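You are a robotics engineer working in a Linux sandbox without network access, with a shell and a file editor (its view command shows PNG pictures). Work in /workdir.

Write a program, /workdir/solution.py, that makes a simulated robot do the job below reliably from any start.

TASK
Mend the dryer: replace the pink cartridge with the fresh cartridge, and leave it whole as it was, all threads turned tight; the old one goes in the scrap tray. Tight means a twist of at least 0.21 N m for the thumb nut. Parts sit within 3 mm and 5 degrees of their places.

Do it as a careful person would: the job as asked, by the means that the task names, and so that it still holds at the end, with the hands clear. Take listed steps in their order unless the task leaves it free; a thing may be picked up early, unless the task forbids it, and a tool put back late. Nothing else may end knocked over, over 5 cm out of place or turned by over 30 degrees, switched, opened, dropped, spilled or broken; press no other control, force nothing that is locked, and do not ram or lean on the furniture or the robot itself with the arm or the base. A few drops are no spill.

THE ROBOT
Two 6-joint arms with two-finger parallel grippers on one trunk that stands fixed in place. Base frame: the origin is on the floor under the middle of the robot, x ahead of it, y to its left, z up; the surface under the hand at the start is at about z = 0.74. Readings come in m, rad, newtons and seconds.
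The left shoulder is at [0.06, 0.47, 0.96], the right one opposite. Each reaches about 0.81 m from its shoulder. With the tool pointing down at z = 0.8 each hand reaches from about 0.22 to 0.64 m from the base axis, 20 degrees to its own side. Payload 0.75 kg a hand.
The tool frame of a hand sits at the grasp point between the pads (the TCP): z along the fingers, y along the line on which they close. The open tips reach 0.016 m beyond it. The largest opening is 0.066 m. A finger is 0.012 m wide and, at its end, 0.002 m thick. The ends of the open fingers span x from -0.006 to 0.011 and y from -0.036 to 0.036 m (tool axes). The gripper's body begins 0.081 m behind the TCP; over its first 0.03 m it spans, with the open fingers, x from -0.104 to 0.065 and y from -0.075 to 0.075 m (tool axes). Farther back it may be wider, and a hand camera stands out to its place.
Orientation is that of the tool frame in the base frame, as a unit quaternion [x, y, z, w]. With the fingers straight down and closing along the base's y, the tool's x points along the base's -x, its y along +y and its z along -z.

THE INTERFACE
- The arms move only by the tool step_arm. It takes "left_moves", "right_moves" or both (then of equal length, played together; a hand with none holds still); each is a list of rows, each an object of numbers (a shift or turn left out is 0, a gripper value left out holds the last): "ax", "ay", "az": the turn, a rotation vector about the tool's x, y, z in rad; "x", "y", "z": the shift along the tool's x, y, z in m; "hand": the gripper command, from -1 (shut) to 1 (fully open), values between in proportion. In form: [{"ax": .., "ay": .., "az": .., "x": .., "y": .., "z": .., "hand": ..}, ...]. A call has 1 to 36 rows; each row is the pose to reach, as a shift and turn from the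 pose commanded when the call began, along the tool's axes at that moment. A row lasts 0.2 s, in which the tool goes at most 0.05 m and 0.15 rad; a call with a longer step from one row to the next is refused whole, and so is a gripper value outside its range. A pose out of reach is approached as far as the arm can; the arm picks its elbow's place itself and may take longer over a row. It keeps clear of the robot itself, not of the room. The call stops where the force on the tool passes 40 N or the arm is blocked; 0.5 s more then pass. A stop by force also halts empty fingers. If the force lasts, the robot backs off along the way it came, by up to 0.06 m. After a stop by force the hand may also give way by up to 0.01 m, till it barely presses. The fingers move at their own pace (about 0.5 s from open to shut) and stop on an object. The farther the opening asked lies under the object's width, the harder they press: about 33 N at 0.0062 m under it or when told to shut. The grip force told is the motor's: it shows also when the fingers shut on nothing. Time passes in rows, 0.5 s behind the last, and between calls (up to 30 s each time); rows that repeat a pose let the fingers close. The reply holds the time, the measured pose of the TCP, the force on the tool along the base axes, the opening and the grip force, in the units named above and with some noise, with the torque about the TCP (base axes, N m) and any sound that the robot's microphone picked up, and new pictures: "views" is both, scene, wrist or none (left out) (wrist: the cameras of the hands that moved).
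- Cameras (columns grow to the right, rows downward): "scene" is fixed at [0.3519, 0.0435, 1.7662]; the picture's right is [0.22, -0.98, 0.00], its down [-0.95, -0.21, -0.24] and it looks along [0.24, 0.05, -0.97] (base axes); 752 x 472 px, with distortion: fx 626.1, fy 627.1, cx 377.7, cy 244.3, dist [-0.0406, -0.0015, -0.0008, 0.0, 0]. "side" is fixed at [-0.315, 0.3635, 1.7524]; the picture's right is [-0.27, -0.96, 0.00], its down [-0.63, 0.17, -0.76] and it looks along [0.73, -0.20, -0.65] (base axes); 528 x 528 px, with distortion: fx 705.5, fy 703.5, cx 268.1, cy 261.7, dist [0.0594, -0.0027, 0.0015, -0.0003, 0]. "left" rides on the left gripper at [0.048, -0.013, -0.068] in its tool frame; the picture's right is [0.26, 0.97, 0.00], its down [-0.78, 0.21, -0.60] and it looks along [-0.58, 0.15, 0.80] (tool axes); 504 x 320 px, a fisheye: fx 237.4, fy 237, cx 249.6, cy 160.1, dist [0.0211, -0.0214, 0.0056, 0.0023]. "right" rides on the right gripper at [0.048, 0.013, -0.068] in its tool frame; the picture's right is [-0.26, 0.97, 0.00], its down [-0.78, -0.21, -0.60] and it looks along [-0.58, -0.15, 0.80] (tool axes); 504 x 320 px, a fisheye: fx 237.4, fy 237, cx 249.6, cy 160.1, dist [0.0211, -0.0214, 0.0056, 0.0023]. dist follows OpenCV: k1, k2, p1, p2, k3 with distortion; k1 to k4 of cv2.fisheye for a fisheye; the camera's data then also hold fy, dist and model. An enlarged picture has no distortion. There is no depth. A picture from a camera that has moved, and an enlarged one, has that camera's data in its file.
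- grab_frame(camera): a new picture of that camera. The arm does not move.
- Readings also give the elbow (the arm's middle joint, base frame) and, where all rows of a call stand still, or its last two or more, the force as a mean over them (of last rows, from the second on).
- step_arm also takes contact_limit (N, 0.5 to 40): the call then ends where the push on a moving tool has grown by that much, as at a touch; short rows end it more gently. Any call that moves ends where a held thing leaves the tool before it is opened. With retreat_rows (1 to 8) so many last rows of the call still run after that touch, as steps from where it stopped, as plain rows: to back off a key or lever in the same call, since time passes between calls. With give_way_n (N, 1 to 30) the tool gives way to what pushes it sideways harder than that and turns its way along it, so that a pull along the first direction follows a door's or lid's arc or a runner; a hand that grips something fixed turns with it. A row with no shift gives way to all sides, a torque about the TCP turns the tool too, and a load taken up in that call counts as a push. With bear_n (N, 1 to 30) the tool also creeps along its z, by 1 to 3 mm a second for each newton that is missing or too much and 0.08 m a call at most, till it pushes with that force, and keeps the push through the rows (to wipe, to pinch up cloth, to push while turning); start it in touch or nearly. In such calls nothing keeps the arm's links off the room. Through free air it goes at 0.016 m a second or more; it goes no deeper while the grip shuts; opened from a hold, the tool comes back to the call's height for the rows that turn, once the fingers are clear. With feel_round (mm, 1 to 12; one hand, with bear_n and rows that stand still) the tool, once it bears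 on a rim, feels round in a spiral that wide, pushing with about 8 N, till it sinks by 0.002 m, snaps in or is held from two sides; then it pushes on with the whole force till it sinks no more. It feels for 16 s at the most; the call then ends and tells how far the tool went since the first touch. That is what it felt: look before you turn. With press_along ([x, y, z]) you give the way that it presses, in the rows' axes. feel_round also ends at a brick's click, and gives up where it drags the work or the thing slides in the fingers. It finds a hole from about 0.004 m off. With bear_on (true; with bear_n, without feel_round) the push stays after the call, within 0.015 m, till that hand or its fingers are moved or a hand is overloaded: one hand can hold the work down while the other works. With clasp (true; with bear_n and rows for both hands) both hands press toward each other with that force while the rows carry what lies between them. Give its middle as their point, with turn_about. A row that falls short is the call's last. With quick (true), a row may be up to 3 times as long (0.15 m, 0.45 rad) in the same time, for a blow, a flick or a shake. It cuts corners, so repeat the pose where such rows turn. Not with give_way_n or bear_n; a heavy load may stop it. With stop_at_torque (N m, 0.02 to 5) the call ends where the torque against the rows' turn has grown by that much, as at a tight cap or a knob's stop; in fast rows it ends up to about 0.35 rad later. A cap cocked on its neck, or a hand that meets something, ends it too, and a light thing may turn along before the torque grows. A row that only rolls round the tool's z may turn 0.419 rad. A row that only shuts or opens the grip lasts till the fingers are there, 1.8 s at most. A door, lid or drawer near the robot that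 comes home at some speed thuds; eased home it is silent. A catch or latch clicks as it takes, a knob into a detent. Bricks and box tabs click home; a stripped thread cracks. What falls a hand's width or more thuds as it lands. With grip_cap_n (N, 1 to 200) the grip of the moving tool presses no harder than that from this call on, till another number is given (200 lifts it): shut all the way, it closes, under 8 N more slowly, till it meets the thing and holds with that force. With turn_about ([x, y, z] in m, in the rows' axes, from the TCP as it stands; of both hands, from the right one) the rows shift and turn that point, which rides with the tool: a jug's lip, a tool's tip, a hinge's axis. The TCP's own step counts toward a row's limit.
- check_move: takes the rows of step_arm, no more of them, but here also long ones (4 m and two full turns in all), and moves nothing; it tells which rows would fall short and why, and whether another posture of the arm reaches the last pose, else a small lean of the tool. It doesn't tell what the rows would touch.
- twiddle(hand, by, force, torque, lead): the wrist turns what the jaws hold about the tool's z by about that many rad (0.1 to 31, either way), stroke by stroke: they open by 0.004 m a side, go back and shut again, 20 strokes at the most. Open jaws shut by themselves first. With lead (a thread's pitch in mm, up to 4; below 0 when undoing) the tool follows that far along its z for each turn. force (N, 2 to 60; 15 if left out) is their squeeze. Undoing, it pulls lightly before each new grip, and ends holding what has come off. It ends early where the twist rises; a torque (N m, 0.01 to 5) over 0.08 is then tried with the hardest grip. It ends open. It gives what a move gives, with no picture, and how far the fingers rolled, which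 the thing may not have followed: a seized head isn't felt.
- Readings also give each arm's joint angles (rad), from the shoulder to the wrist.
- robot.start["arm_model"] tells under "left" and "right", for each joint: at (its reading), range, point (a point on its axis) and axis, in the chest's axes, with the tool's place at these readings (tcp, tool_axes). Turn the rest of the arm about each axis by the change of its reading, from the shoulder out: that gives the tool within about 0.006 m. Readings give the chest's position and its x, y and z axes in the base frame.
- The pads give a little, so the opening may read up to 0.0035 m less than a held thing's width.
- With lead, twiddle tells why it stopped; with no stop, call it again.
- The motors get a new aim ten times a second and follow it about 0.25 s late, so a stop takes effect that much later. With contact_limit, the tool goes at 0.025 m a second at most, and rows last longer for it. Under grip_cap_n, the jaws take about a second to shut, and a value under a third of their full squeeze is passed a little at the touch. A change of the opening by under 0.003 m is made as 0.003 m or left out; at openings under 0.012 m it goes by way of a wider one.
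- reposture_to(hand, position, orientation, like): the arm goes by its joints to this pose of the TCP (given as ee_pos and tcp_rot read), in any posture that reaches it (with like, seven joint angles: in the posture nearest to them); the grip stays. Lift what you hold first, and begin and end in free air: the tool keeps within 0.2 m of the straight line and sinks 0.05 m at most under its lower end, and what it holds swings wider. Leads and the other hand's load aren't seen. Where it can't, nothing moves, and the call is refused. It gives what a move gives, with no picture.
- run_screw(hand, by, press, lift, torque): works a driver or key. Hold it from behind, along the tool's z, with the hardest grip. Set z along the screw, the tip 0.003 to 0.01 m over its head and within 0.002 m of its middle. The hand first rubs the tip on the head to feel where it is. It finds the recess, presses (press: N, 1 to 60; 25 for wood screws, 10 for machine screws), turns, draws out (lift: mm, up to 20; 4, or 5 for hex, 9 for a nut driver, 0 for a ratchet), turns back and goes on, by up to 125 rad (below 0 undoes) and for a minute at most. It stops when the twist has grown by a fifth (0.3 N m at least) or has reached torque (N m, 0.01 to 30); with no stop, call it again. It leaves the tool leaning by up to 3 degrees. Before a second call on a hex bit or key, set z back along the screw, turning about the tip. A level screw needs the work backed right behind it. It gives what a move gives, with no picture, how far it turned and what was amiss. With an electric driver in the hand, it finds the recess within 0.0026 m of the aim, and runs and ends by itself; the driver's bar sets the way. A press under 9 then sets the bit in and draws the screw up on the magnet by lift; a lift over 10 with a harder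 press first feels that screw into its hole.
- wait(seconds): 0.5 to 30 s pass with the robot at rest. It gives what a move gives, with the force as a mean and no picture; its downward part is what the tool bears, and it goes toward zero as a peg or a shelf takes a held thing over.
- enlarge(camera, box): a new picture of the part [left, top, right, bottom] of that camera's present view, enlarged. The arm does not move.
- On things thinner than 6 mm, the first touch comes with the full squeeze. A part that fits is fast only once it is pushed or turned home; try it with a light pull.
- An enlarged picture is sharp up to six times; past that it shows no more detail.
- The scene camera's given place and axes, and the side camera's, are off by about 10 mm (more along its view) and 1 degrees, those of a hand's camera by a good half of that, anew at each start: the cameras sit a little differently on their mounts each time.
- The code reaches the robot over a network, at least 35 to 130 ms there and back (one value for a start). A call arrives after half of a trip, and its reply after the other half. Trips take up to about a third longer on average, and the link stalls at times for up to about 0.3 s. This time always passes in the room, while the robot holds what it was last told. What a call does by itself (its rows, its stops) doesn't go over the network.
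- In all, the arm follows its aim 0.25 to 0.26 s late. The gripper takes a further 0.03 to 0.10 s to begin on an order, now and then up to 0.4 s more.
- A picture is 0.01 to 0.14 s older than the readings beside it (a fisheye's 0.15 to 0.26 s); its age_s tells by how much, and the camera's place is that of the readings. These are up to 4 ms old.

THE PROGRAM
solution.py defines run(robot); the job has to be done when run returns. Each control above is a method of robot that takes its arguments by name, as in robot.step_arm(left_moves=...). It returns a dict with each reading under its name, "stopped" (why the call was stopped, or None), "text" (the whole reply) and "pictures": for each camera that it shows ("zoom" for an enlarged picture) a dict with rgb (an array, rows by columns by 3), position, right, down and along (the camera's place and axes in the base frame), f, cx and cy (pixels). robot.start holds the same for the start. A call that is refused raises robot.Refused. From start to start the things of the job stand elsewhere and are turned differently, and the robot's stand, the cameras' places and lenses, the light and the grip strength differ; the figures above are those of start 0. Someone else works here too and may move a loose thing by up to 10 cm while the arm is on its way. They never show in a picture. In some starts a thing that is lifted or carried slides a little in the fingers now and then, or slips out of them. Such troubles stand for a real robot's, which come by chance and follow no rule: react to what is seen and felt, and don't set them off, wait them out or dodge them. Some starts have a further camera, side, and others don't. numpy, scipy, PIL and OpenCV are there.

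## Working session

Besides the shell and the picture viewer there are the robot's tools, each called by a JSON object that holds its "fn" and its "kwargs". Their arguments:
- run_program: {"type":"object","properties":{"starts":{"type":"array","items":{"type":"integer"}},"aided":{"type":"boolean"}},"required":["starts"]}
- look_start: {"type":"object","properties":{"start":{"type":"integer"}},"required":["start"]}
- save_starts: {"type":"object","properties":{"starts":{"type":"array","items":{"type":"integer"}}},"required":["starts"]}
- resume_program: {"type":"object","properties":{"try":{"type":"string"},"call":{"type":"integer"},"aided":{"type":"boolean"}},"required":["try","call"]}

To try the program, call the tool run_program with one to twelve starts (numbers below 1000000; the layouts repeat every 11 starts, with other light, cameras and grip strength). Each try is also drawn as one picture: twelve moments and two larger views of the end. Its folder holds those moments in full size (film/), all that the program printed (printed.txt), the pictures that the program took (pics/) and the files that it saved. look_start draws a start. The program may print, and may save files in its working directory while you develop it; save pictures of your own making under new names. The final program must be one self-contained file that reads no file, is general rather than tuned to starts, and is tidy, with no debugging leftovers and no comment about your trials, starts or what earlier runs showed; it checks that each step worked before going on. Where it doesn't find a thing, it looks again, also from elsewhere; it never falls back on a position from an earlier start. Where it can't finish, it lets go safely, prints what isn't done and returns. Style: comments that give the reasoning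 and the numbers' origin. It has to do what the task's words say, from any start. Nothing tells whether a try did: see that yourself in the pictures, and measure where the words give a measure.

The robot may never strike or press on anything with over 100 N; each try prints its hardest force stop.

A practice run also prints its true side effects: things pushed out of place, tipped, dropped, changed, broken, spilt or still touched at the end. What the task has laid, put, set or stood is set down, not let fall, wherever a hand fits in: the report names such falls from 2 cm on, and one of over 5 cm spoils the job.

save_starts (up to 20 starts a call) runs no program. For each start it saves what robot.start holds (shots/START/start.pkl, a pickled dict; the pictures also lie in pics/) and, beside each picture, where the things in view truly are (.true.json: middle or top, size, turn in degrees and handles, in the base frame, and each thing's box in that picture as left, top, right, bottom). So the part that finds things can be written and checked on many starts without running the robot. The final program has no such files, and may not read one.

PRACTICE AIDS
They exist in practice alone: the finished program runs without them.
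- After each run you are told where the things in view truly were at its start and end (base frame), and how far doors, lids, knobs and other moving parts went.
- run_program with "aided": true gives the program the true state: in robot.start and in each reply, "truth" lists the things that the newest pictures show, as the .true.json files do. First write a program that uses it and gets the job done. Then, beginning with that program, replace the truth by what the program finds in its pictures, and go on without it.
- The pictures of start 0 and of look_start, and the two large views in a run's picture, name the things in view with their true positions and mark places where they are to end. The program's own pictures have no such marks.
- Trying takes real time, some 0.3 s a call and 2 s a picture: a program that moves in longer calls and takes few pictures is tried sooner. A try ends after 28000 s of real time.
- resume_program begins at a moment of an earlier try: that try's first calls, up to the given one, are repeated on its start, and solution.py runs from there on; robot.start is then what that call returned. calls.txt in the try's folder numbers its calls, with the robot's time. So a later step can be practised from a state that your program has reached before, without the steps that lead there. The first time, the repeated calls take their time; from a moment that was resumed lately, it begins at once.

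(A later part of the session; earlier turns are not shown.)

```bash
cd /workdir && cat src/e_room.py src/f_plan.py
```

```text
# ---------------------------------------------------------------- the table from above

class Survey:
    """A picture from above, laid flat on the table in cells of 2.5 mm."""

    CELL, CORNER, CELLS = 0.0025, np.array([0.15, -0.6]), (400, 640)

    def __init__(self, view):
        self.view = view
        self.grid = self.CORNER + self.CELL * np.dstack(np.indices(self.CELLS))
        pixels = view.project(apply(inv(view.pose), np.dstack([self.grid, np.full(self.CELLS, TABLE_Z)])))
        self.seen = ((pixels > 1) & (pixels < view.size - 2)).all(2)
        red, green, blue = np.log(sample(cv2.GaussianBlur(view.rgb, (0, 0), 0.8), pixels) + 8).transpose(2, 0, 1)
        # Colours are taken as ratios to the table's, which fills most of the space
        # in front of the robot; that takes out the light and the camera's cast.
        colour = np.dstack([red - green, blue - green, green])
        ahead = self.seen & (abs(self.grid - (0.5, 0.15)) < (0.2, 0.3)).all(2)
        self.colour = colour - np.median(colour[ahead if ahead.any() else self.seen], 0)
        self.red, self.blue, self.light = self.colour.transpose(2, 0, 1)
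        self.yellow = self.seen & (self.blue < -0.5)
        # Glare makes the table as white as paper, but it has no edges.  So the bare table
        # is every smooth patch that on the whole has the table's colour.
        smooth = cv2.GaussianBlur(colour * (2, 2, 1), (0, 0), 1.0)
        steep = norm(np.dstack(np.gradient(smooth, axis=(0, 1))), axis=2)
        count, patches = cv2.connectedComponents(((steep < 0.04) & self.seen).astype(np.uint8), connectivity=4)
        self.bare = np.zeros(self.CELLS, bool)
        for label in np.flatnonzero(np.bincount(patches.ravel(), minlength=count)[1:] > 400) + 1:
            patch = patches == label
            if abs(np.median(self.red[patch])) < 0.09 and abs(np.median(self.blue[patch])) < 0.12:
                self.bare |= patch & (self.blue > -0.25) & (self.light > -1.0)
        self.room = cv2.distanceTransform(self.bare.astype(np.uint8), cv2.DIST_L2, 5) * self.CELL

    def share(self, mask, inner, outer):
        """For each cell, the share of the ring around it that the mask covers."""
        reach = int(outer / self.CELL)
        radius = norm(np.indices((2 * reach + 1,) * 2) - reach, axis=0) * self.CELL
        ring = ((radius >= inner) & (radius <= outer)).astype(np.float32)
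        return cv2.filter2D(mask.astype(np.float32), -1, ring / ring.sum())

    def changes(self, earlier):
        """Where the picture differs from an earlier one by more than grain and soft shadows do."""
        step = cv2.GaussianBlur((self.colour - earlier.colour) * (1, 1, 0.4), (0, 0), 1.0)
        return (norm(step, axis=2) > 0.1) & earlier.seen

    def islands(self, mask, radius, height, count=3, apart=True):
        """The best places for a patch of the mask, as foot points of things that show it at this height.
        If apart, it must have bare table around it, unlike the drawings on the leaflet."""
        mask = mask & self.seen
        merit = self.share(mask, 0, radius) - self.share(mask, radius + 0.02, radius + 0.045)
        merit *= self.share(self.bare, radius + 0.025, radius + 0.05)**2 if apart else 0.1
        places = []
        while len(places) < count and merit.max() > 0.01:
            spot = self.grid[np.unravel_index(merit.argmax(), self.CELLS)]
            merit[norm(self.grid - spot, axis=2) < radius + 0.02] = 0
            eye = self.view.pose[:3, 3]
            places.append(np.r_[spot + (eye[:2] - spot) * height / (eye[2] - TABLE_Z), TABLE_Z])
        return places

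    def find(self, shape, places, yaws=(0.0,)):
        """The pose at one of the places in which the shape fits the picture best, or None."""
        to_camera, doubt = inv(self.view.pose), spread(0.015, 0.015, 0.002, 0.01, 0.01, 0.2)
        fits = [match(self.view, shape, to_camera @ standing(place, yaw), doubt, tries=0, reach=12)
                for place in places for yaw in yaws]
        best = max(fits, key=lambda fit: fit.score, default=None)
        if best is None or best.score < 0.2:
            return None
        pose = self.view.pose @ best.pose
        return standing(np.r_[pose[:2, 3], TABLE_Z], np.arctan2(pose[1, 0], pose[0, 0]))

    def leaflet(self, dryer):
        """A wedge that holds the leaflet, the nearest large white sheet: it rises from its foot
        by 0.27 m over 0.19 m.  An empty list if there is none."""
        white = self.seen & ~self.bare & (self.light > -0.3) & (self.red > 0.07) & (self.blue > -0.15)
        sheet = cv2.morphologyEx(white.astype(np.uint8), cv2.MORPH_OPEN, np.ones((5, 5), np.uint8))
        sheet = cv2.morphologyEx(sheet, cv2.MORPH_CLOSE, np.ones((5, 5), np.uint8))
        edges = []
        for contour in cv2.findContours(sheet, cv2.RETR_EXTERNAL, cv2.CHAIN_APPROX_SIMPLE)[0]:
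            if cv2.contourArea(contour) * self.CELL**2 < 0.02:
                continue
            filled = cv2.fillPoly(np.zeros_like(sheet), [contour], 1)
            core = cv2.erode(filled, np.ones((13, 13), np.uint8))  # drops the lid where it seems to touch
            cells = np.argwhere(filled & cv2.dilate(core, np.ones((15, 15), np.uint8))).astype(np.int32)
            if len(cells):
                corners = self.CORNER + self.CELL * cv2.approxPolyDP(cv2.convexHull(cells), 8, True)[:, 0]
                edges += [(a, b) for a, b in zip(corners, np.roll(corners, -1, 0)) if norm(a - b) > 0.15]
        if not edges:
            return []
        a, b = min(edges, key=lambda edge: norm(np.linspace(*edge, 20) - dryer[:2], axis=1).min())
        along = np.r_[b - a, 0] / norm(b - a)
        back = np.cross(UP, along) * np.sign(np.cross(UP, along)[:2] @ (a - dryer[:2]))
        ends = np.r_[a, TABLE_Z] - 0.01 * along, np.r_[b, TABLE_Z] + 0.01 * along
        return [Piece([1000 * (end + depth * back + height * UP) for end in ends
                       for depth, height in ((0, 0), (0.19, 0.27), (0.25, 0.27), (0.25, 0))])]

    def room_at(self, position):
        """How far the table is bare all round this place."""
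        cell = np.round((position[:2] - self.CORNER) / self.CELL).astype(int)
        return self.room[tuple(cell)] if ((cell >= 0) & (cell < self.CELLS)).all() else 0.0


# ---------------------------------------------------------------- choosing grips, places and paths

def tool_axes(heading, lean=0.0):
    """Fingers down and leaning toward the heading, the camera on the other side."""
    return turn(UP * heading) @ turn([0, np.pi - lean, 0])


def backed(tool, distance):
    return moved(tool, -distance * tool[:3, 2])


def nominal_hold(part, lean):
    """A part's pose in the tool frame when it is pinched in the middle of the finger tips.
    The nut is held on the tool's axis instead, so that the wrist alone can turn it."""
    pinch = (0 if part.upper is NUT else 0.003, 0, 0.013)
    return frame(None, pinch) @ inv(frame(tool_axes(0, lean), UP * part.grip))


def gripper_points(hand, gap):
    """Points all over fingers, camera and body (as the robot's description gives it), in the tool frame."""
    points = [finger.points[:4] * (1 - share) + finger.points[4:] * share
              for finger in fingers(gap, whole=True) for share in np.linspace(0, 1, 6)]
    points.append(hand.eye[:3, 3] + np.array(list(itertools.product((-0.013, 0.013), repeat=3))))
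    body = np.array(list(itertools.product(np.linspace(-0.104, 0.065, 10), np.linspace(-0.075, 0.075, 9),
                                           (-0.081, -0.105, -0.13))))
    outer = (body == body.min(0))[:, :2].any(1) | (body == body.max(0)).any(1)
    return np.vstack(points + [body[outer]])


Place = namedtuple("Place", "kind pose")  # kind: "rod", "tray", "table", or "fallen" for all else
Posture = namedtuple("Posture", "cost tool")
Grip = namedtuple("Grip", "cost hand lean hold source")
Leg = namedtuple("Leg", "cost grip place")


class Bench:
    """What stands where, and how the hands can get at it."""

    TRUNK = [block((-300, 200), (-600, 600), (700, 930))]  # the plate that the shoulders stand on
    OVER_ROD = ROD_TOP + 0.012  # a part's foot passes this high, so that a small slide does not snag it

    def __init__(self, left, right):
        self.left, self.right = self.hands = left, right
        self.nut = Part("nut", NUT, 0.1355, (0, 90, 180), [(0.006, 0.0315), (0.0095, 0.0315)], NUT_UNDERSIDE)
        self.lid = Part("lid", LID, 0.108, (0, 136, 180), [(0.02, 0.028), (0.01, 0.058)], LID_UNDERSIDE)
        self.jacket = Part("jacket", JACKET, 0.024, (0, 90), [(0.068, 0.056)])
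        self.pink = Part("pink cartridge", CARTRIDGE, 0.031, (0, 90), [(0.054, 0.04)])
        self.fresh = Part("fresh cartridge", CARTRIDGE, 0.031, (0, 90), [(0.054, 0.04)])
        self.parts = [self.nut, self.lid, self.jacket, self.pink, self.fresh]
        self.survey = self.dryer = self.tray = None
        self.leaflet = []

    def seat(self, part):
        return Place("rod", moved(self.dryer, UP * part.seat))

    def place_of(self, part):
        if part.on_rod:
            return Place("rod", part.pose)
        if (abs(apply(inv(self.tray), part.middle())[:2]) < (0.06, 0.055)).all():
            return Place("tray", part.pose)
        stands = part.pose[2, 2] > 0.99 and part.pose[2, 3] < TABLE_Z + 0.008
        return Place("table" if stands else "fallen", part.pose)

    def things(self, but=None, dryer=True, tray=True):
        """The (pose, solid shape) of all that stands about, but for one part and what the hands hold."""
        found = [(part.pose, part.hull) for part in self.parts if part.pose is not None and not part.lost
                 and part not in (but, self.left.part, self.right.part) and (dryer or not part.on_rod)]
        if dryer and self.dryer is not None:
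            found.append((self.dryer, DRYER_HULL))
        if tray and self.tray is not None:
            found.append((self.tray, TRAY))
        return found + [(np.eye(4), self.leaflet), (np.eye(4), self.TRUNK)]

    @staticmethod
    def clearance(points, things):
        gaps = [piece.distance(apply(inv(pose), points)).min() for pose, shape in things for piece in shape]
        return min(gaps, default=1.0)

    # ---- postures

    def joints_for(self, hand, tool):
        """The joints for a tool pose, with the elbow up and the wrist not flipped."""
        out = tool[:3, 3] - 0.2 * tool[:3, 2] - hand.chain.shoulder  # the wrist is 0.2 m behind the TCP
        waist = -np.arctan2(out[1], out[0])
        pitch = np.clip(angle_between(tool[:3, 2], out * (1, 1, 0)) - 0.4, 0.5, 1.6)
        joints = np.array([waist, 0.6, 1.3, 0.0, pitch, 0.0])
        unrolled = hand.chain.pose(joints)
        rest = swing(tool[:3, 2], unrolled[:3, 2]) @ tool[:3, :3]
        joints[5] = np.clip(-turn_vector(unrolled[:3, :3].T @ rest)[2], -3, 3)
        return hand.joints_for(tool, joints)

    def strain(self, hand, tool):
        """How awkward a tool pose is: a nearly straight elbow or wrist, a twisted forearm, a long roll."""
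        if norm(tool[:3, 3] - 0.2 * tool[:3, 2] - hand.chain.shoulder) > 0.61:  # upper arm and forearm
            return np.inf
        joints = self.joints_for(hand, tool)
        miss = untwist(inv(tool) @ hand.pose_at(joints))
        _, _, elbow, forearm, wrist, roll = joints
        if norm(miss[:3]) > 0.002 or norm(miss[3:]) > 0.02 or wrist < 0.25 or abs(forearm) > 1.7 or abs(roll) > 2.9:
            return np.inf
        return 3 * max(0, 0.75 - elbow) + 3 * max(0, 0.5 - wrist) + 0.2 * abs(forearm) + 0.15 * abs(roll)

    def opening(self, part):
        return min(0.066, part.width + 0.026)

    def standoff(self, part):
        """How far back along the tool the finger tips are 20 mm clear of a part."""
        return 0.023 + (part.height - part.grip if part.pose[2, 2] > 0.9 else part.radius + 0.01)

    def lift(self, part, place):
        """How far a part rises to be clear of its place."""
        if place.kind == "rod":
            return self.dryer[2, 3] + self.OVER_ROD - place.pose[2, 3]
        return 0.05 if place.kind == "tray" else 0.018

    def posture(self, hand, part, hold, place):
        """The best way round for a hand to hold a part at a place, or None."""
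        axis, foot = place.pose[:3, 2], place.pose[:3, 3]
        across = np.cross(UP, foot - hand.chain.shoulder if abs(axis[2]) > 0.9 else axis)
        across = np.cross(axis, np.cross(across, axis))
        across /= norm(across)
        start = frame(np.column_stack([np.cross(across, axis), across, axis]), foot)
        pads = hold[1, :2]
        things = self.things(part, dryer=place.kind != "rod", tray=place.kind != "tray")
        points = gripper_points(hand, self.opening(part))
        floor = min(TABLE_Z, apply(place.pose, part.skin)[:, 2].min())
        best = Posture(np.inf, None)
        for spin in np.radians(sorted(range(-165, 181, 15), key=abs)):
            tool = start @ frame(turn(UP * (spin + np.arctan2(pads[0], pads[1])))) @ inv(hold)
            if tool[2, 2] > -0.45 or abs(tool[2, 1]) > 0.3:  # from above, and with the pads upright
                continue
            poses = [tool, moved(tool, UP * self.lift(part, place)), backed(tool, self.standoff(part))]
            cost = self.strain(hand, tool)
            if cost >= best.cost:
                continue
            gap = self.clearance(np.vstack([apply(pose, points) for pose in poses]), things)
            if gap < 0.004 or apply(tool, points)[:, 2].min() < floor + 0.001:
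                continue
            cost = max(cost, *(self.strain(hand, pose) for pose in poses[1:])) + 50 * max(0, 0.03 - gap) + 5 * (gap < 0.008)
            if cost < best.cost:
                best = Posture(cost, tool)
            if best.cost < 0.15 * abs(spin):  # no farther roll can do better
                break
        return None if best.tool is None else best

    # ---- who takes a part where

    def grips(self, part, source, for_rod):
        """The ways to take a part from a place, the straighter ones first.  On the rod the tool stays
        nearly upright, or its camera would not see the dryer.  A part that lies over is taken aslant,
        so that a swing of the hand from one side to the other rights it."""
        sources = [source]
        if source.kind == "rod" or for_rod:
            leans = [0] if part is self.nut else [0, 5, 10]
        elif source.pose[2, 2] > 0.99:
            leans = [0, 15, 25, 35, 45, 55]
        else:
            leans = [sign * lean for lean in (0, 20, 35, 42, 48, 55, 90, 105, 122, 130) for sign in (1, -1)][1:]
            if part.either_end:
                sources.append(Place(source.kind, source.pose @ twist([0, 0, part.height, np.pi, 0, 0])))
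        for lean, hand, source in itertools.product(np.radians(leans), self.hands, sources):
            hold = nominal_hold(part, lean)
            if take := self.posture(hand, part, hold, source):
                yield Grip(take.cost + 1.5 * abs(lean) + 0.3 * (hand is self.right), hand, lean, hold, source)

    def leg(self, part, grips, targets):
        """The best way to carry a part to one of the targets in one go, or None."""
        best = None
        for grip in grips:
            if best and best.cost <= 1.5 * abs(grip.lean):
                break
            for rank, target in enumerate(targets):
                price = grip.cost + 0.1 * rank
                give = (not best or price < best.cost) and self.posture(grip.hand, part, grip.hold, target)
                if give and (not best or price + give.cost < best.cost):
                    best = Leg(price + give.cost, grip, target)
        return best

    def direct(self, part, source, targets):
        return self.leg(part, self.grips(part, source, targets[0].kind == "rod"), targets)

    def tray_places(self):
        """The middle, and a spot toward each shoulder that leaves a cartridge 15 mm to the walls."""
        spots = [np.zeros(3)]
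        for hand in (self.left, self.right):
            toward = apply(inv(self.tray), hand.chain.shoulder) * (1, 1, 0)
            spots.append(toward / abs(toward).max() * 0.02)
        return [Place("tray", standing(apply(self.tray, spot) + UP * TRAY_FLOOR)) for spot in spots]

    def free_spots(self, part):
        """Spots of bare table with their price, the handiest first and each 30 mm from those before."""
        spots = np.array([(x, y, TABLE_Z) for x in np.arange(0.26, 0.8, 0.02) for y in np.arange(-0.5, 0.8, 0.02)])

        def apart(position):
            return norm((spots - position)[:, :2], axis=1)

        room = np.array([self.survey.room_at(spot) for spot in spots])
        nearest = np.min([apart(pose[:3, 3]) - 0.05 * (shape is TRAY) for pose, shape in self.things(part)[:-2]], 0)
        target = self.targets(part)[0]
        cost = apart(part.middle()) + apart(target.pose[:3, 3])
        cost += 8 * (0.13 - nearest).clip(0) + 4 * (0.08 - room).clip(0) + 6 * (0.35 - spots[:, 0]).clip(0)
        if target.kind == "rod" and part is not self.fresh:  # keep out of the cartridges' way
            cost += sum(2 * (0.25 - apart(busy[:3, 3])).clip(0) for busy in (self.tray, self.fresh.pose))
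        if target.kind == "rod" or part.on_rod:  # upright, a hand gets 0.59 m from its shoulder
            cost[np.minimum(*(apart(hand.chain.shoulder) for hand in self.hands)) > 0.58] = np.inf
        cost[(nearest < 0.085) | (room < part.radius + 0.025)] = np.inf
        while np.isfinite(cost).any():
            spot, price = spots[cost.argmin()], cost.min()
            cost[apart(spot) < 0.03] = np.inf
            yield spot, price

    def stopover(self, part, grips):
        """A leg to a spot of bare table from which the part can go on to where it belongs, or None."""
        found = []
        for spot, price in itertools.islice(self.free_spots(part), 60):
            place = Place("table", standing(spot))
            there = self.leg(part, grips, [place])
            if there and (onward := self.direct(part, place, self.targets(part))):
                found.append(there._replace(cost=there.cost + onward.cost + 4 * price))
            if len(found) == 3:
                break
        return min(found, key=lambda leg: leg.cost, default=None)

    def tumble(self, part, grips):
        """A leg that turns a fallen part as far as one swing of the hand can, or None.  It is laid on its
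        side in a way that suits the next grip; the lid, from 72 degrees on, tips upright by itself."""
        tilt = np.radians(72 if part is self.lid else 90)
        for spot, _ in itertools.islice(self.free_spots(part), 12):
            for heading in np.arange(8) * np.pi / 4:
                place = Place("fallen", part.resting(spot, tilt, heading))
                there = self.leg(part, grips, [place])
                if there and (part is self.lid or self.direct(part, place, [Place("table", standing(spot))])):
                    return there
        return None

    def targets(self, part):
        return self.tray_places() if part is self.pink else [self.seat(part)]

    def aside(self, part, grips):
        """A leg that ends on the table."""
        leg = self.stopover(part, grips) or part.pose[2, 2] < 0.5 and self.tumble(part, grips)
        if not leg:
            raise Trouble(f"no hand can take the {part.name} where it has to go")
        return leg

    def plan(self, part, goal):
        """The next leg of a part's way to the "table", the "tray" or the "rod"."""
        source = self.place_of(part)
        return (goal != "table" and self.direct(part, source, self.targets(part))
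                or self.aside(part, list(self.grips(part, source, False))))

    # ---- paths

    def travel(self, hand, goal):
        """Takes the hand to a pose by the lowest path that keeps 15 mm from everything."""
        hand.error = hand.nearest_fix(self.joints_for(hand, goal))[0]
        end, start = self.joints_for(hand, goal), hand.pose
        points = gripper_points(hand, hand.gap)
        if hand.part:
            points = np.vstack([points, apply(hand.hold, hand.part.skin[::3])])
        things = self.things()

        def room(path):
            swept = np.vstack([apply(hand.pose_at(joints), points) for joints in path])
            return min(self.clearance(swept, things), swept[:, 2].min() - TABLE_Z + 0.005)

        def by_joints(a, b):
            count = int(max(abs(b - a).sum() / 0.1, abs(b - a)[:3].sum() * 0.7 / 0.025)) + 1
            return list(np.linspace(a, b, count + 1)[1:])

        wanted = min(0.015, room([hand.joints]) - 0.002, room([end]) - 0.002)
        sideways = np.cross(UP, goal[:3, 3] - start[:3, 3])
        sideways /= max(norm(sideways), 1e-6)
        best = (-1.0, None)
        for rise, detour in itertools.product((0, 0.025, 0.05, 0.09, 0.13, 0.18), (0, 0.07, -0.07, 0.14, -0.14)):
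            height = max(start[2, 3], goal[2, 3]) + rise
            up = [hand.joints] + hand.straight(hand.joints, moved(start, UP * (height - start[2, 3])), 0.02)
            down = ([end] + hand.straight(end, moved(goal, UP * (height - goal[2, 3])), 0.02))[::-1]
            middle = (up[-1] + down[0]) / 2
            if detour:
                middle = hand.joints_for(moved(hand.pose_at(middle), detour * sideways), middle)
            corners = up + [middle] + down
            path = [joints for a, b in zip(corners, corners[1:]) for joints in by_joints(a, b)]
            best = max(best, (room(path), path), key=lambda option: option[0])
            if best[0] >= wanted:
                break
        if best[0] < min(wanted, 0.004):
            raise Trouble(f"there is no clear path for the {hand.side} hand")
        hand.follow(hand.thinned(best[1]))

    def hover(self, hand, heading=0.5, reach=0.3):
        """Takes the hand above the leaflet's top.  As it stands, this parks it close to its shoulder and
        swung to the left: that takes the left hand off the work and the right one away from the wall."""
        position = hand.chain.shoulder + (reach * np.cos(heading), reach * np.sin(heading), 0.11)
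        if norm(hand.pose[:3, 3] - position) > 0.04:
            self.travel(hand, frame(tool_axes(heading), position))
```

```bash
cd /workdir && sed -n 1,290p src/g_job.py
```

```text
# ---------------------------------------------------------------- finding things

class Finder(Bench):
    """Keeps the bench's picture of the world true."""

    def __init__(self, robot):
        super().__init__(Hand(robot, "left"), Hand(robot, "right"))
        self.robot = robot
        self.scene = View(robot.start["pictures"]["scene"]).pose

    def overview(self):
        height, width = self.robot.start["pictures"]["scene"]["rgb"].shape[:2]
        return View(self.robot.enlarge(camera="scene", box=[0, 0, width, height])["pictures"]["zoom"], self.scene)

    def vantages(self):
        """The table from one place after another: the scene camera first, then the hands from high up."""
        for hand in self.hands:
            self.hover(hand)
        yield "scene", Survey(self.overview())
        for hand, heading in ((self.left, -0.2), (self.left, -0.8), (self.right, 0.9), (self.left, 0.3), (self.right, 0.5)):
            self.hover(self.left if hand is self.right else self.right)
            self.hover(hand, heading, 0.38)
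            view = hand.look(0.6, 0.3)
            view.pose = hand.camera
            yield hand.side, Survey(view)

    def close_up(self, camera, pose, point):
        """The 0.18 m around a point, enlarged.  A hand's fisheye maps angles, the scene camera tangents."""
        lens = self.robot.start["pictures"][camera]
        ray = apply(inv(pose), point)
        scale = 1 / ray[2] if camera == "scene" else np.arctan2(norm(ray[:2]), ray[2]) / norm(ray[:2])
        half, size = lens["f"] * 0.09 / norm(ray), np.array(lens["rgb"].shape[1::-1])
        middle = np.clip((lens["cx"], lens["cy"]) + lens["f"] * scale * ray[:2], half, size - half)
        box = [int(v) for v in (*(middle - half), *(middle + half))]
        return View(self.robot.enlarge(camera=camera, box=box)["pictures"]["zoom"], pose)

    def whole_dryer(self):
        return (BASE[:3] + [lathe([(28, 24), (28, 114)])]
                + [piece.raised(part.seat) for part in (self.lid, self.nut) for piece in part.upper])

    def find_tray(self, top):
        tray = top.find(TRAY, top.islands(top.yellow, 0.06, 0.02, 1), np.arange(8) * np.pi / 8)
        self.tray = self.tray if tray is None else tray

    def look_round(self):
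        """Finds dryer, fresh cartridge, tray and leaflet."""
        for _, top in self.vantages():
            self.survey = self.survey or top
            if self.dryer is None:
                navy = (top.blue > 0.12) & (top.light < -0.45) & (top.red < 0.08)
                self.dryer = top.find(self.whole_dryer(), top.islands(navy, 0.05, 0.024), np.arange(8) * np.pi / 8)
            if self.dryer is not None and self.fresh.pose is None:
                blue = (top.blue > 0.3) & (top.red < -0.1) & (norm(top.grid - self.dryer[:2, 3], axis=2) > 0.065)
                self.fresh.pose = top.find(CARTRIDGE, top.islands(blue, 0.02, 0.04))
            if self.tray is None:
                self.find_tray(top)
            if self.fresh.pose is not None and self.tray is not None:
                break
        else:
            raise Trouble("the dryer, the fresh cartridge or the tray is not to be seen")
        self.leaflet = self.survey.leaflet(self.dryer[:3, 3])
        for part in (self.nut, self.lid, self.jacket, self.pink):
            part.pose, part.on_rod, part.doubt = self.seat(part).pose, True, ON_THE_ROD

    def meet_dryer(self):
        """Finds the dryer with the hand camera.  It is bolted down, so it is the landmark from now on."""
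        hand = self.left
        hand.find_eye()
        out = self.dryer[:3, 3] - hand.chain.shoulder
        doubt = spread(0.02, 0.02, 0.0005, 0.001, 0.001, 0.04)
        for swivel, height in ((0, 0.22), (0.8, 0.24), (-0.8, 0.24)):
            axes = tool_axes(np.arctan2(out[1], out[0]) + swivel)
            self.travel(hand, frame(axes, self.dryer[:3, 3] + height * UP + 0.04 * axes[:, 0]))
            view = hand.look(0.55, 0.1)
            # From far off the square base looks the same after a quarter turn.
            found = max((hand.sight(view, self.whole_dryer(), self.dryer @ standing(np.zeros(3), yaw), doubt,
                                    tries=24, reach=60) for yaw in (0, np.pi / 2)), key=lambda s: s.score)
            if found.score > SEEN:
                break
        else:
            raise Trouble("the hand camera does not find the dryer")
        # Once the dryer is the landmark, all that is left unsure is what the picture leaves open.
        hand.believe(found._replace(doubt=spread(0.001, 0.001, 0.001, 0.005, 0.005, 0.005)))
        offset = (found.pose - self.dryer)[:3, 3] * (1, 1, 0)
        self.scene = self.survey.view.pose = moved(self.scene, offset)
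        self.survey, self.tray = Survey(self.survey.view), moved(self.tray, offset)
        yaw = np.arctan2(found.pose[1, 0], found.pose[0, 0])
        # Half a turn changes only the side of the nozzles, and there the table is not bare.
        self.dryer = min((standing(found.pose[:3, 3], yaw + half) for half in (0, np.pi)),
                         key=lambda pose: sum(self.survey.room_at(apply(pose, np.array([x, 0.065, 0])))
                                              for x in (-0.022, 0.022)))
        self.leaflet = self.survey.leaflet(self.dryer[:3, 3])
        for part in self.parts:
            part.pose = self.seat(part).pose if part.on_rod else moved(part.pose, offset)

    def sight_dryer(self, hand, view):
        mounted = [(part.pose, part.hull) for part in self.parts if part.on_rod and part is not hand.part]
        found = hand.sight(view, BASE, self.dryer, np.zeros((6, 6)), mounted)
        if found.score > SEEN:
            hand.believe(found)
        return found.score > SEEN

    def sight_part(self, hand, part):
        """Looks for a part where it should be, and takes the news."""
        view = hand.look()
        if part.on_rod:
            self.sight_dryer(hand, view)
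        others = [(other.pose, other.hull) for other in self.parts
                  if other is not part and not (other.on_rod and part.on_rod)]
        # The small black nut shows its tilt too poorly to correct the hand by.
        found = hand.sight(view, part.shape(), part.pose, part.own_doubt(part.pose, part.doubt), others,
                           tells_tilt=part is not self.nut or part.doubt is LEANING)
        if found.score < SEEN:
            part.refuted.append(part.pose)
            raise Trouble(f"the {part.name} is not where it was")
        hand.believe(found)
        part.pose, part.doubt = found.pose, ON_THE_ROD if part.on_rod else SEEN_CLOSE
        part.refuted.clear()

    def sight_hold(self, hand, view):
        """Measures how the part sits in the fingers: the pads centre it, but it can slide and swing between them."""
        for play in (1, 3):
            about_pads = carry_over(inv(hand.hold) @ frame(None, (0, 0, 0.013)))
            doubt = spread(0.002 * play, 0.0007, 0.003 * play, 0.015, 0.06 * play, 0.01)
            doubt = about_pads @ doubt @ about_pads.T + spread(0, 0, 0, 0, 0, 0.4)
            fit = match(view, hand.part.shape(), inv(hand.eye) @ hand.hold, doubt, hand.in_the_way()[:1],
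                        tries=16 * play)
            if fit.score > SEEN + 0.07 * (play == 1):
                hand.hold = hand.eye @ fit.pose
                return True
        return False

    # ---- a part that has slipped or has been moved

    def search(self, part):
        """Tries every way the part can lie on each spot that has changed since the start."""
        for camera, top in self.vantages():
            if camera == "scene":
                self.find_tray(top)
            spots = top.islands(top.changes(self.survey), part.radius, part.height / 2, 8, apart=False)
            spots.sort(key=lambda spot: norm(spot - part.middle()))
            seat = self.seat(part).pose @ frame(None, UP * 0.005 * (part is self.nut))
            guesses = [[seat]] if self.next_on_rod(part) else []
            guesses += [[part.resting(spot, tilt, heading) for tilt in part.rests
                         for heading in np.arange(1 if np.sin(tilt) < 0.1 else 12 if part.either_end else 24) * np.pi / 12]
                        for spot in spots]
            best = (SEEN, None, False)
            for poses in guesses:
                view = self.close_up(camera, top.view.pose, part.middle(poses[0]))
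                best = max([best] + [(*self.try_pose(view, part, pose, pose is seat), pose is seat) for pose in poses],
                           key=lambda option: option[0])
                if best[0] > 0.5:
                    break
            if best[1] is not None:
                part.on_rod, part.lost = best[2], False
                part.pose, part.doubt = (seat, ON_THE_ROD) if part.on_rod else self.borne(part, best[1], top.view.pose)
                return
        raise Trouble(f"the {part.name} is nowhere to be seen")

    def next_on_rod(self, part):
        below = {self.nut: [self.lid], self.lid: [self.jacket], self.jacket: [self.pink, self.fresh]}.get(part)
        return any(other.on_rod for other in below) if below else not any(other.on_rod for other in self.parts)

    def try_pose(self, view, part, pose, on_rod):
        """How well a part fits the picture near a pose, and where."""
        to_camera, sideways = inv(view.pose), 0.003 if on_rod else 0.02
        doubt = part.own_doubt(pose, spread(sideways, sideways, 0.012, 0.03, 0.03, 0.15))
        blockers = [] if on_rod else [(to_camera @ where, shape) for where, shape in self.things(part, tray=False)]
        reach = int(view.f * sideways / norm((to_camera @ pose)[:3, 3]))
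        fit = match(view, part.shape(pose), to_camera @ pose, doubt, blockers, tries=0, reach=reach)
        pose, score = view.pose @ fit.pose, fit.score
        score -= 0.1 * sum(norm(part.middle(pose) - part.middle(wrong)) < 0.015 and abs(pose[:3, 2] @ wrong[:3, 2]) > 0.9
                           for wrong in part.refuted)
        if part.upper is CARTRIDGE:  # the two differ only in colour: blue has 1.5 times its red and more
            red, _, blue = sample(view.rgb, view.project(apply(fit.pose, np.linspace(0.01, 0.07, 20)[None, :, None] * UP)))[0].T
            score *= (np.percentile((blue + 5) / (red + 5), 80) > 1.4) == (part is self.fresh)
        return score, pose

    def borne(self, part, pose, camera):
        """From afar the distance is unsure, so the part is slid along the line of sight until it rests
        on the table or on what stands there.  Gives its pose and doubt."""
        middle, things = part.middle(pose), self.things(part, tray=False)
        ray = camera[:3, 3] - middle
        tilt = min(part.rests, key=lambda rest: abs(rest - angle_between(pose[:3, 2], UP)))
        pose = part.resting(middle, tilt, np.arctan2(pose[1, 2], pose[0, 2]))
        pose = moved(pose, middle - part.middle(pose))
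        for height in np.arange(0, 0.04, 0.004):
            pose = moved(pose, ray / ray[2] * (TABLE_Z + height - apply(pose, part.skin)[:, 2].min()))
            gap = self.clearance(apply(pose, part.skin), things)
            if gap > -0.005:
                break
        return pose, LEANING if gap < 0.004 else SEEN_FROM_AFAR


# ---------------------------------------------------------------- the job

class Job(Finder):
    PITCH = 0.00125  # the rod is an M8
    TIGHT = 0.33     # N m beyond friction: 0.21 is asked, and the gears may swallow a quarter
    ROLL = 2.7       # a stroke goes from -ROLL to ROLL of the wrist's 3.05

    # ---- picking up

    def approach(self, part, grip):
        """Brings the open hand before a part and looks at it.  Gives the tool's pose for the grip,
        or None if the part lies so differently that a new plan is called for."""
        hand, part.pose = grip.hand, grip.source.pose
        self.hover(self.right if hand is self.left else self.left)
        if not hand.eye_known:
            hand.find_eye()
        grasp = self.posture(hand, part, grip.hold, grip.source).tool
        hand.open(self.opening(part))
        self.travel(hand, backed(grasp, self.standoff(part) + 2 * np.sqrt(part.doubt[0, 0])))
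        self.sight_part(hand, part)
        shift = norm(part.middle() - part.middle(grip.source.pose))
        if shift < 0.015 and angle_between(part.pose[:3, 2], grip.source.pose[:3, 2]) < 0.15:
            return carried(grasp, grip.source.pose, part.pose)
        return None

    def pick(self, part, grip):
        """Takes a part and lifts it clear; False if that needs a new plan."""
        hand, grasp = grip.hand, self.approach(part, grip)
        if grasp is None:
            return False
        near = backed(grasp, self.standoff(part) - 0.012)
        hand.line(near)
        hand.settle(near, within=0.0015)
        hand.line(grasp)
        before = part.pose
        self.sight_part(hand, part)
        hand.settle(carried(grasp, before, part.pose), within=0.0005 if part is self.nut else 0.001)
        if part is self.nut and part.on_rod:
            self.unscrew(hand)
        else:
            self.pinch(hand, part)
        part.on_rod = False
        self.raise_part(hand, grip.source)
        return True

    def pinch(self, hand, part):
        hold = inv(hand.pose) @ part.pose
        hand.shut()
        if not -0.005 < hand.gap - part.width < 0.002:  # the pads give by up to 3.5 mm
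            raise Trouble(f"the fingers did not close on the {part.name}")
        hold[1, 3] -= apply(hold, UP * part.grip)[1]
        hand.part, hand.hold = part, hold

    def raise_part(self, hand, place):
        foot = place.pose[:3, 3] + UP * self.lift(hand.part, place)
        for _ in range(3):
            rest = foot - (hand.pose @ hand.hold)[:3, 3]
            if rest[2] < 0.004:
                break
            hand.line(moved(hand.pose, rest if place.kind == "rod" else UP * rest[2]), 0.008)
            self.sight_hold(hand, hand.look())

    # ---- putting down

    def lower(self, hand, goal, stride):
        """Goes straight down to the goal, unless something bears the part first.  The force reading
        is swamped by friction, so a touch shows as the hand staying behind, about 1.5 N per mm."""
        push = 0.0
        while (height := hand.pose[2, 3] - goal[2, 3]) > 0.001:
            step = np.clip(height, 0.0015, stride)
            hand.line(moved(goal, UP * (height - step - push)), 0.005, pressing=push > 0)
            short = step - (height - hand.pose[2, 3] + goal[2, 3])
            push = push + short if short > 0.4 * step else 0.0
            if push > 0.004:
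                return False
        return True

    def let_go(self, hand):
        part = hand.part
        opening = self.opening(part)
        hand.relax()
        part.pose = hand.pose @ hand.hold
        hand.open(opening)
        hand.line(backed(hand.pose, self.standoff(part)))

    def tray_has_moved(self):
        """Whether the scene camera sees more than 4 square cm of yellow off the tray's place."""
        top = Survey(self.overview())
        around = apply(inv(self.tray), np.dstack([top.grid, np.zeros(top.CELLS)]))[..., :2]
        off = (abs(around) > 0.095).any(2) & (norm(around, axis=2) < 0.2) & ~self.survey.yellow
        return (top.yellow & off).sum() * top.CELL**2 > 0.0004

    def set_down(self, hand, place):
        part = hand.part
        posture = self.posture(hand, part, hand.hold, place)
        if not posture:
```

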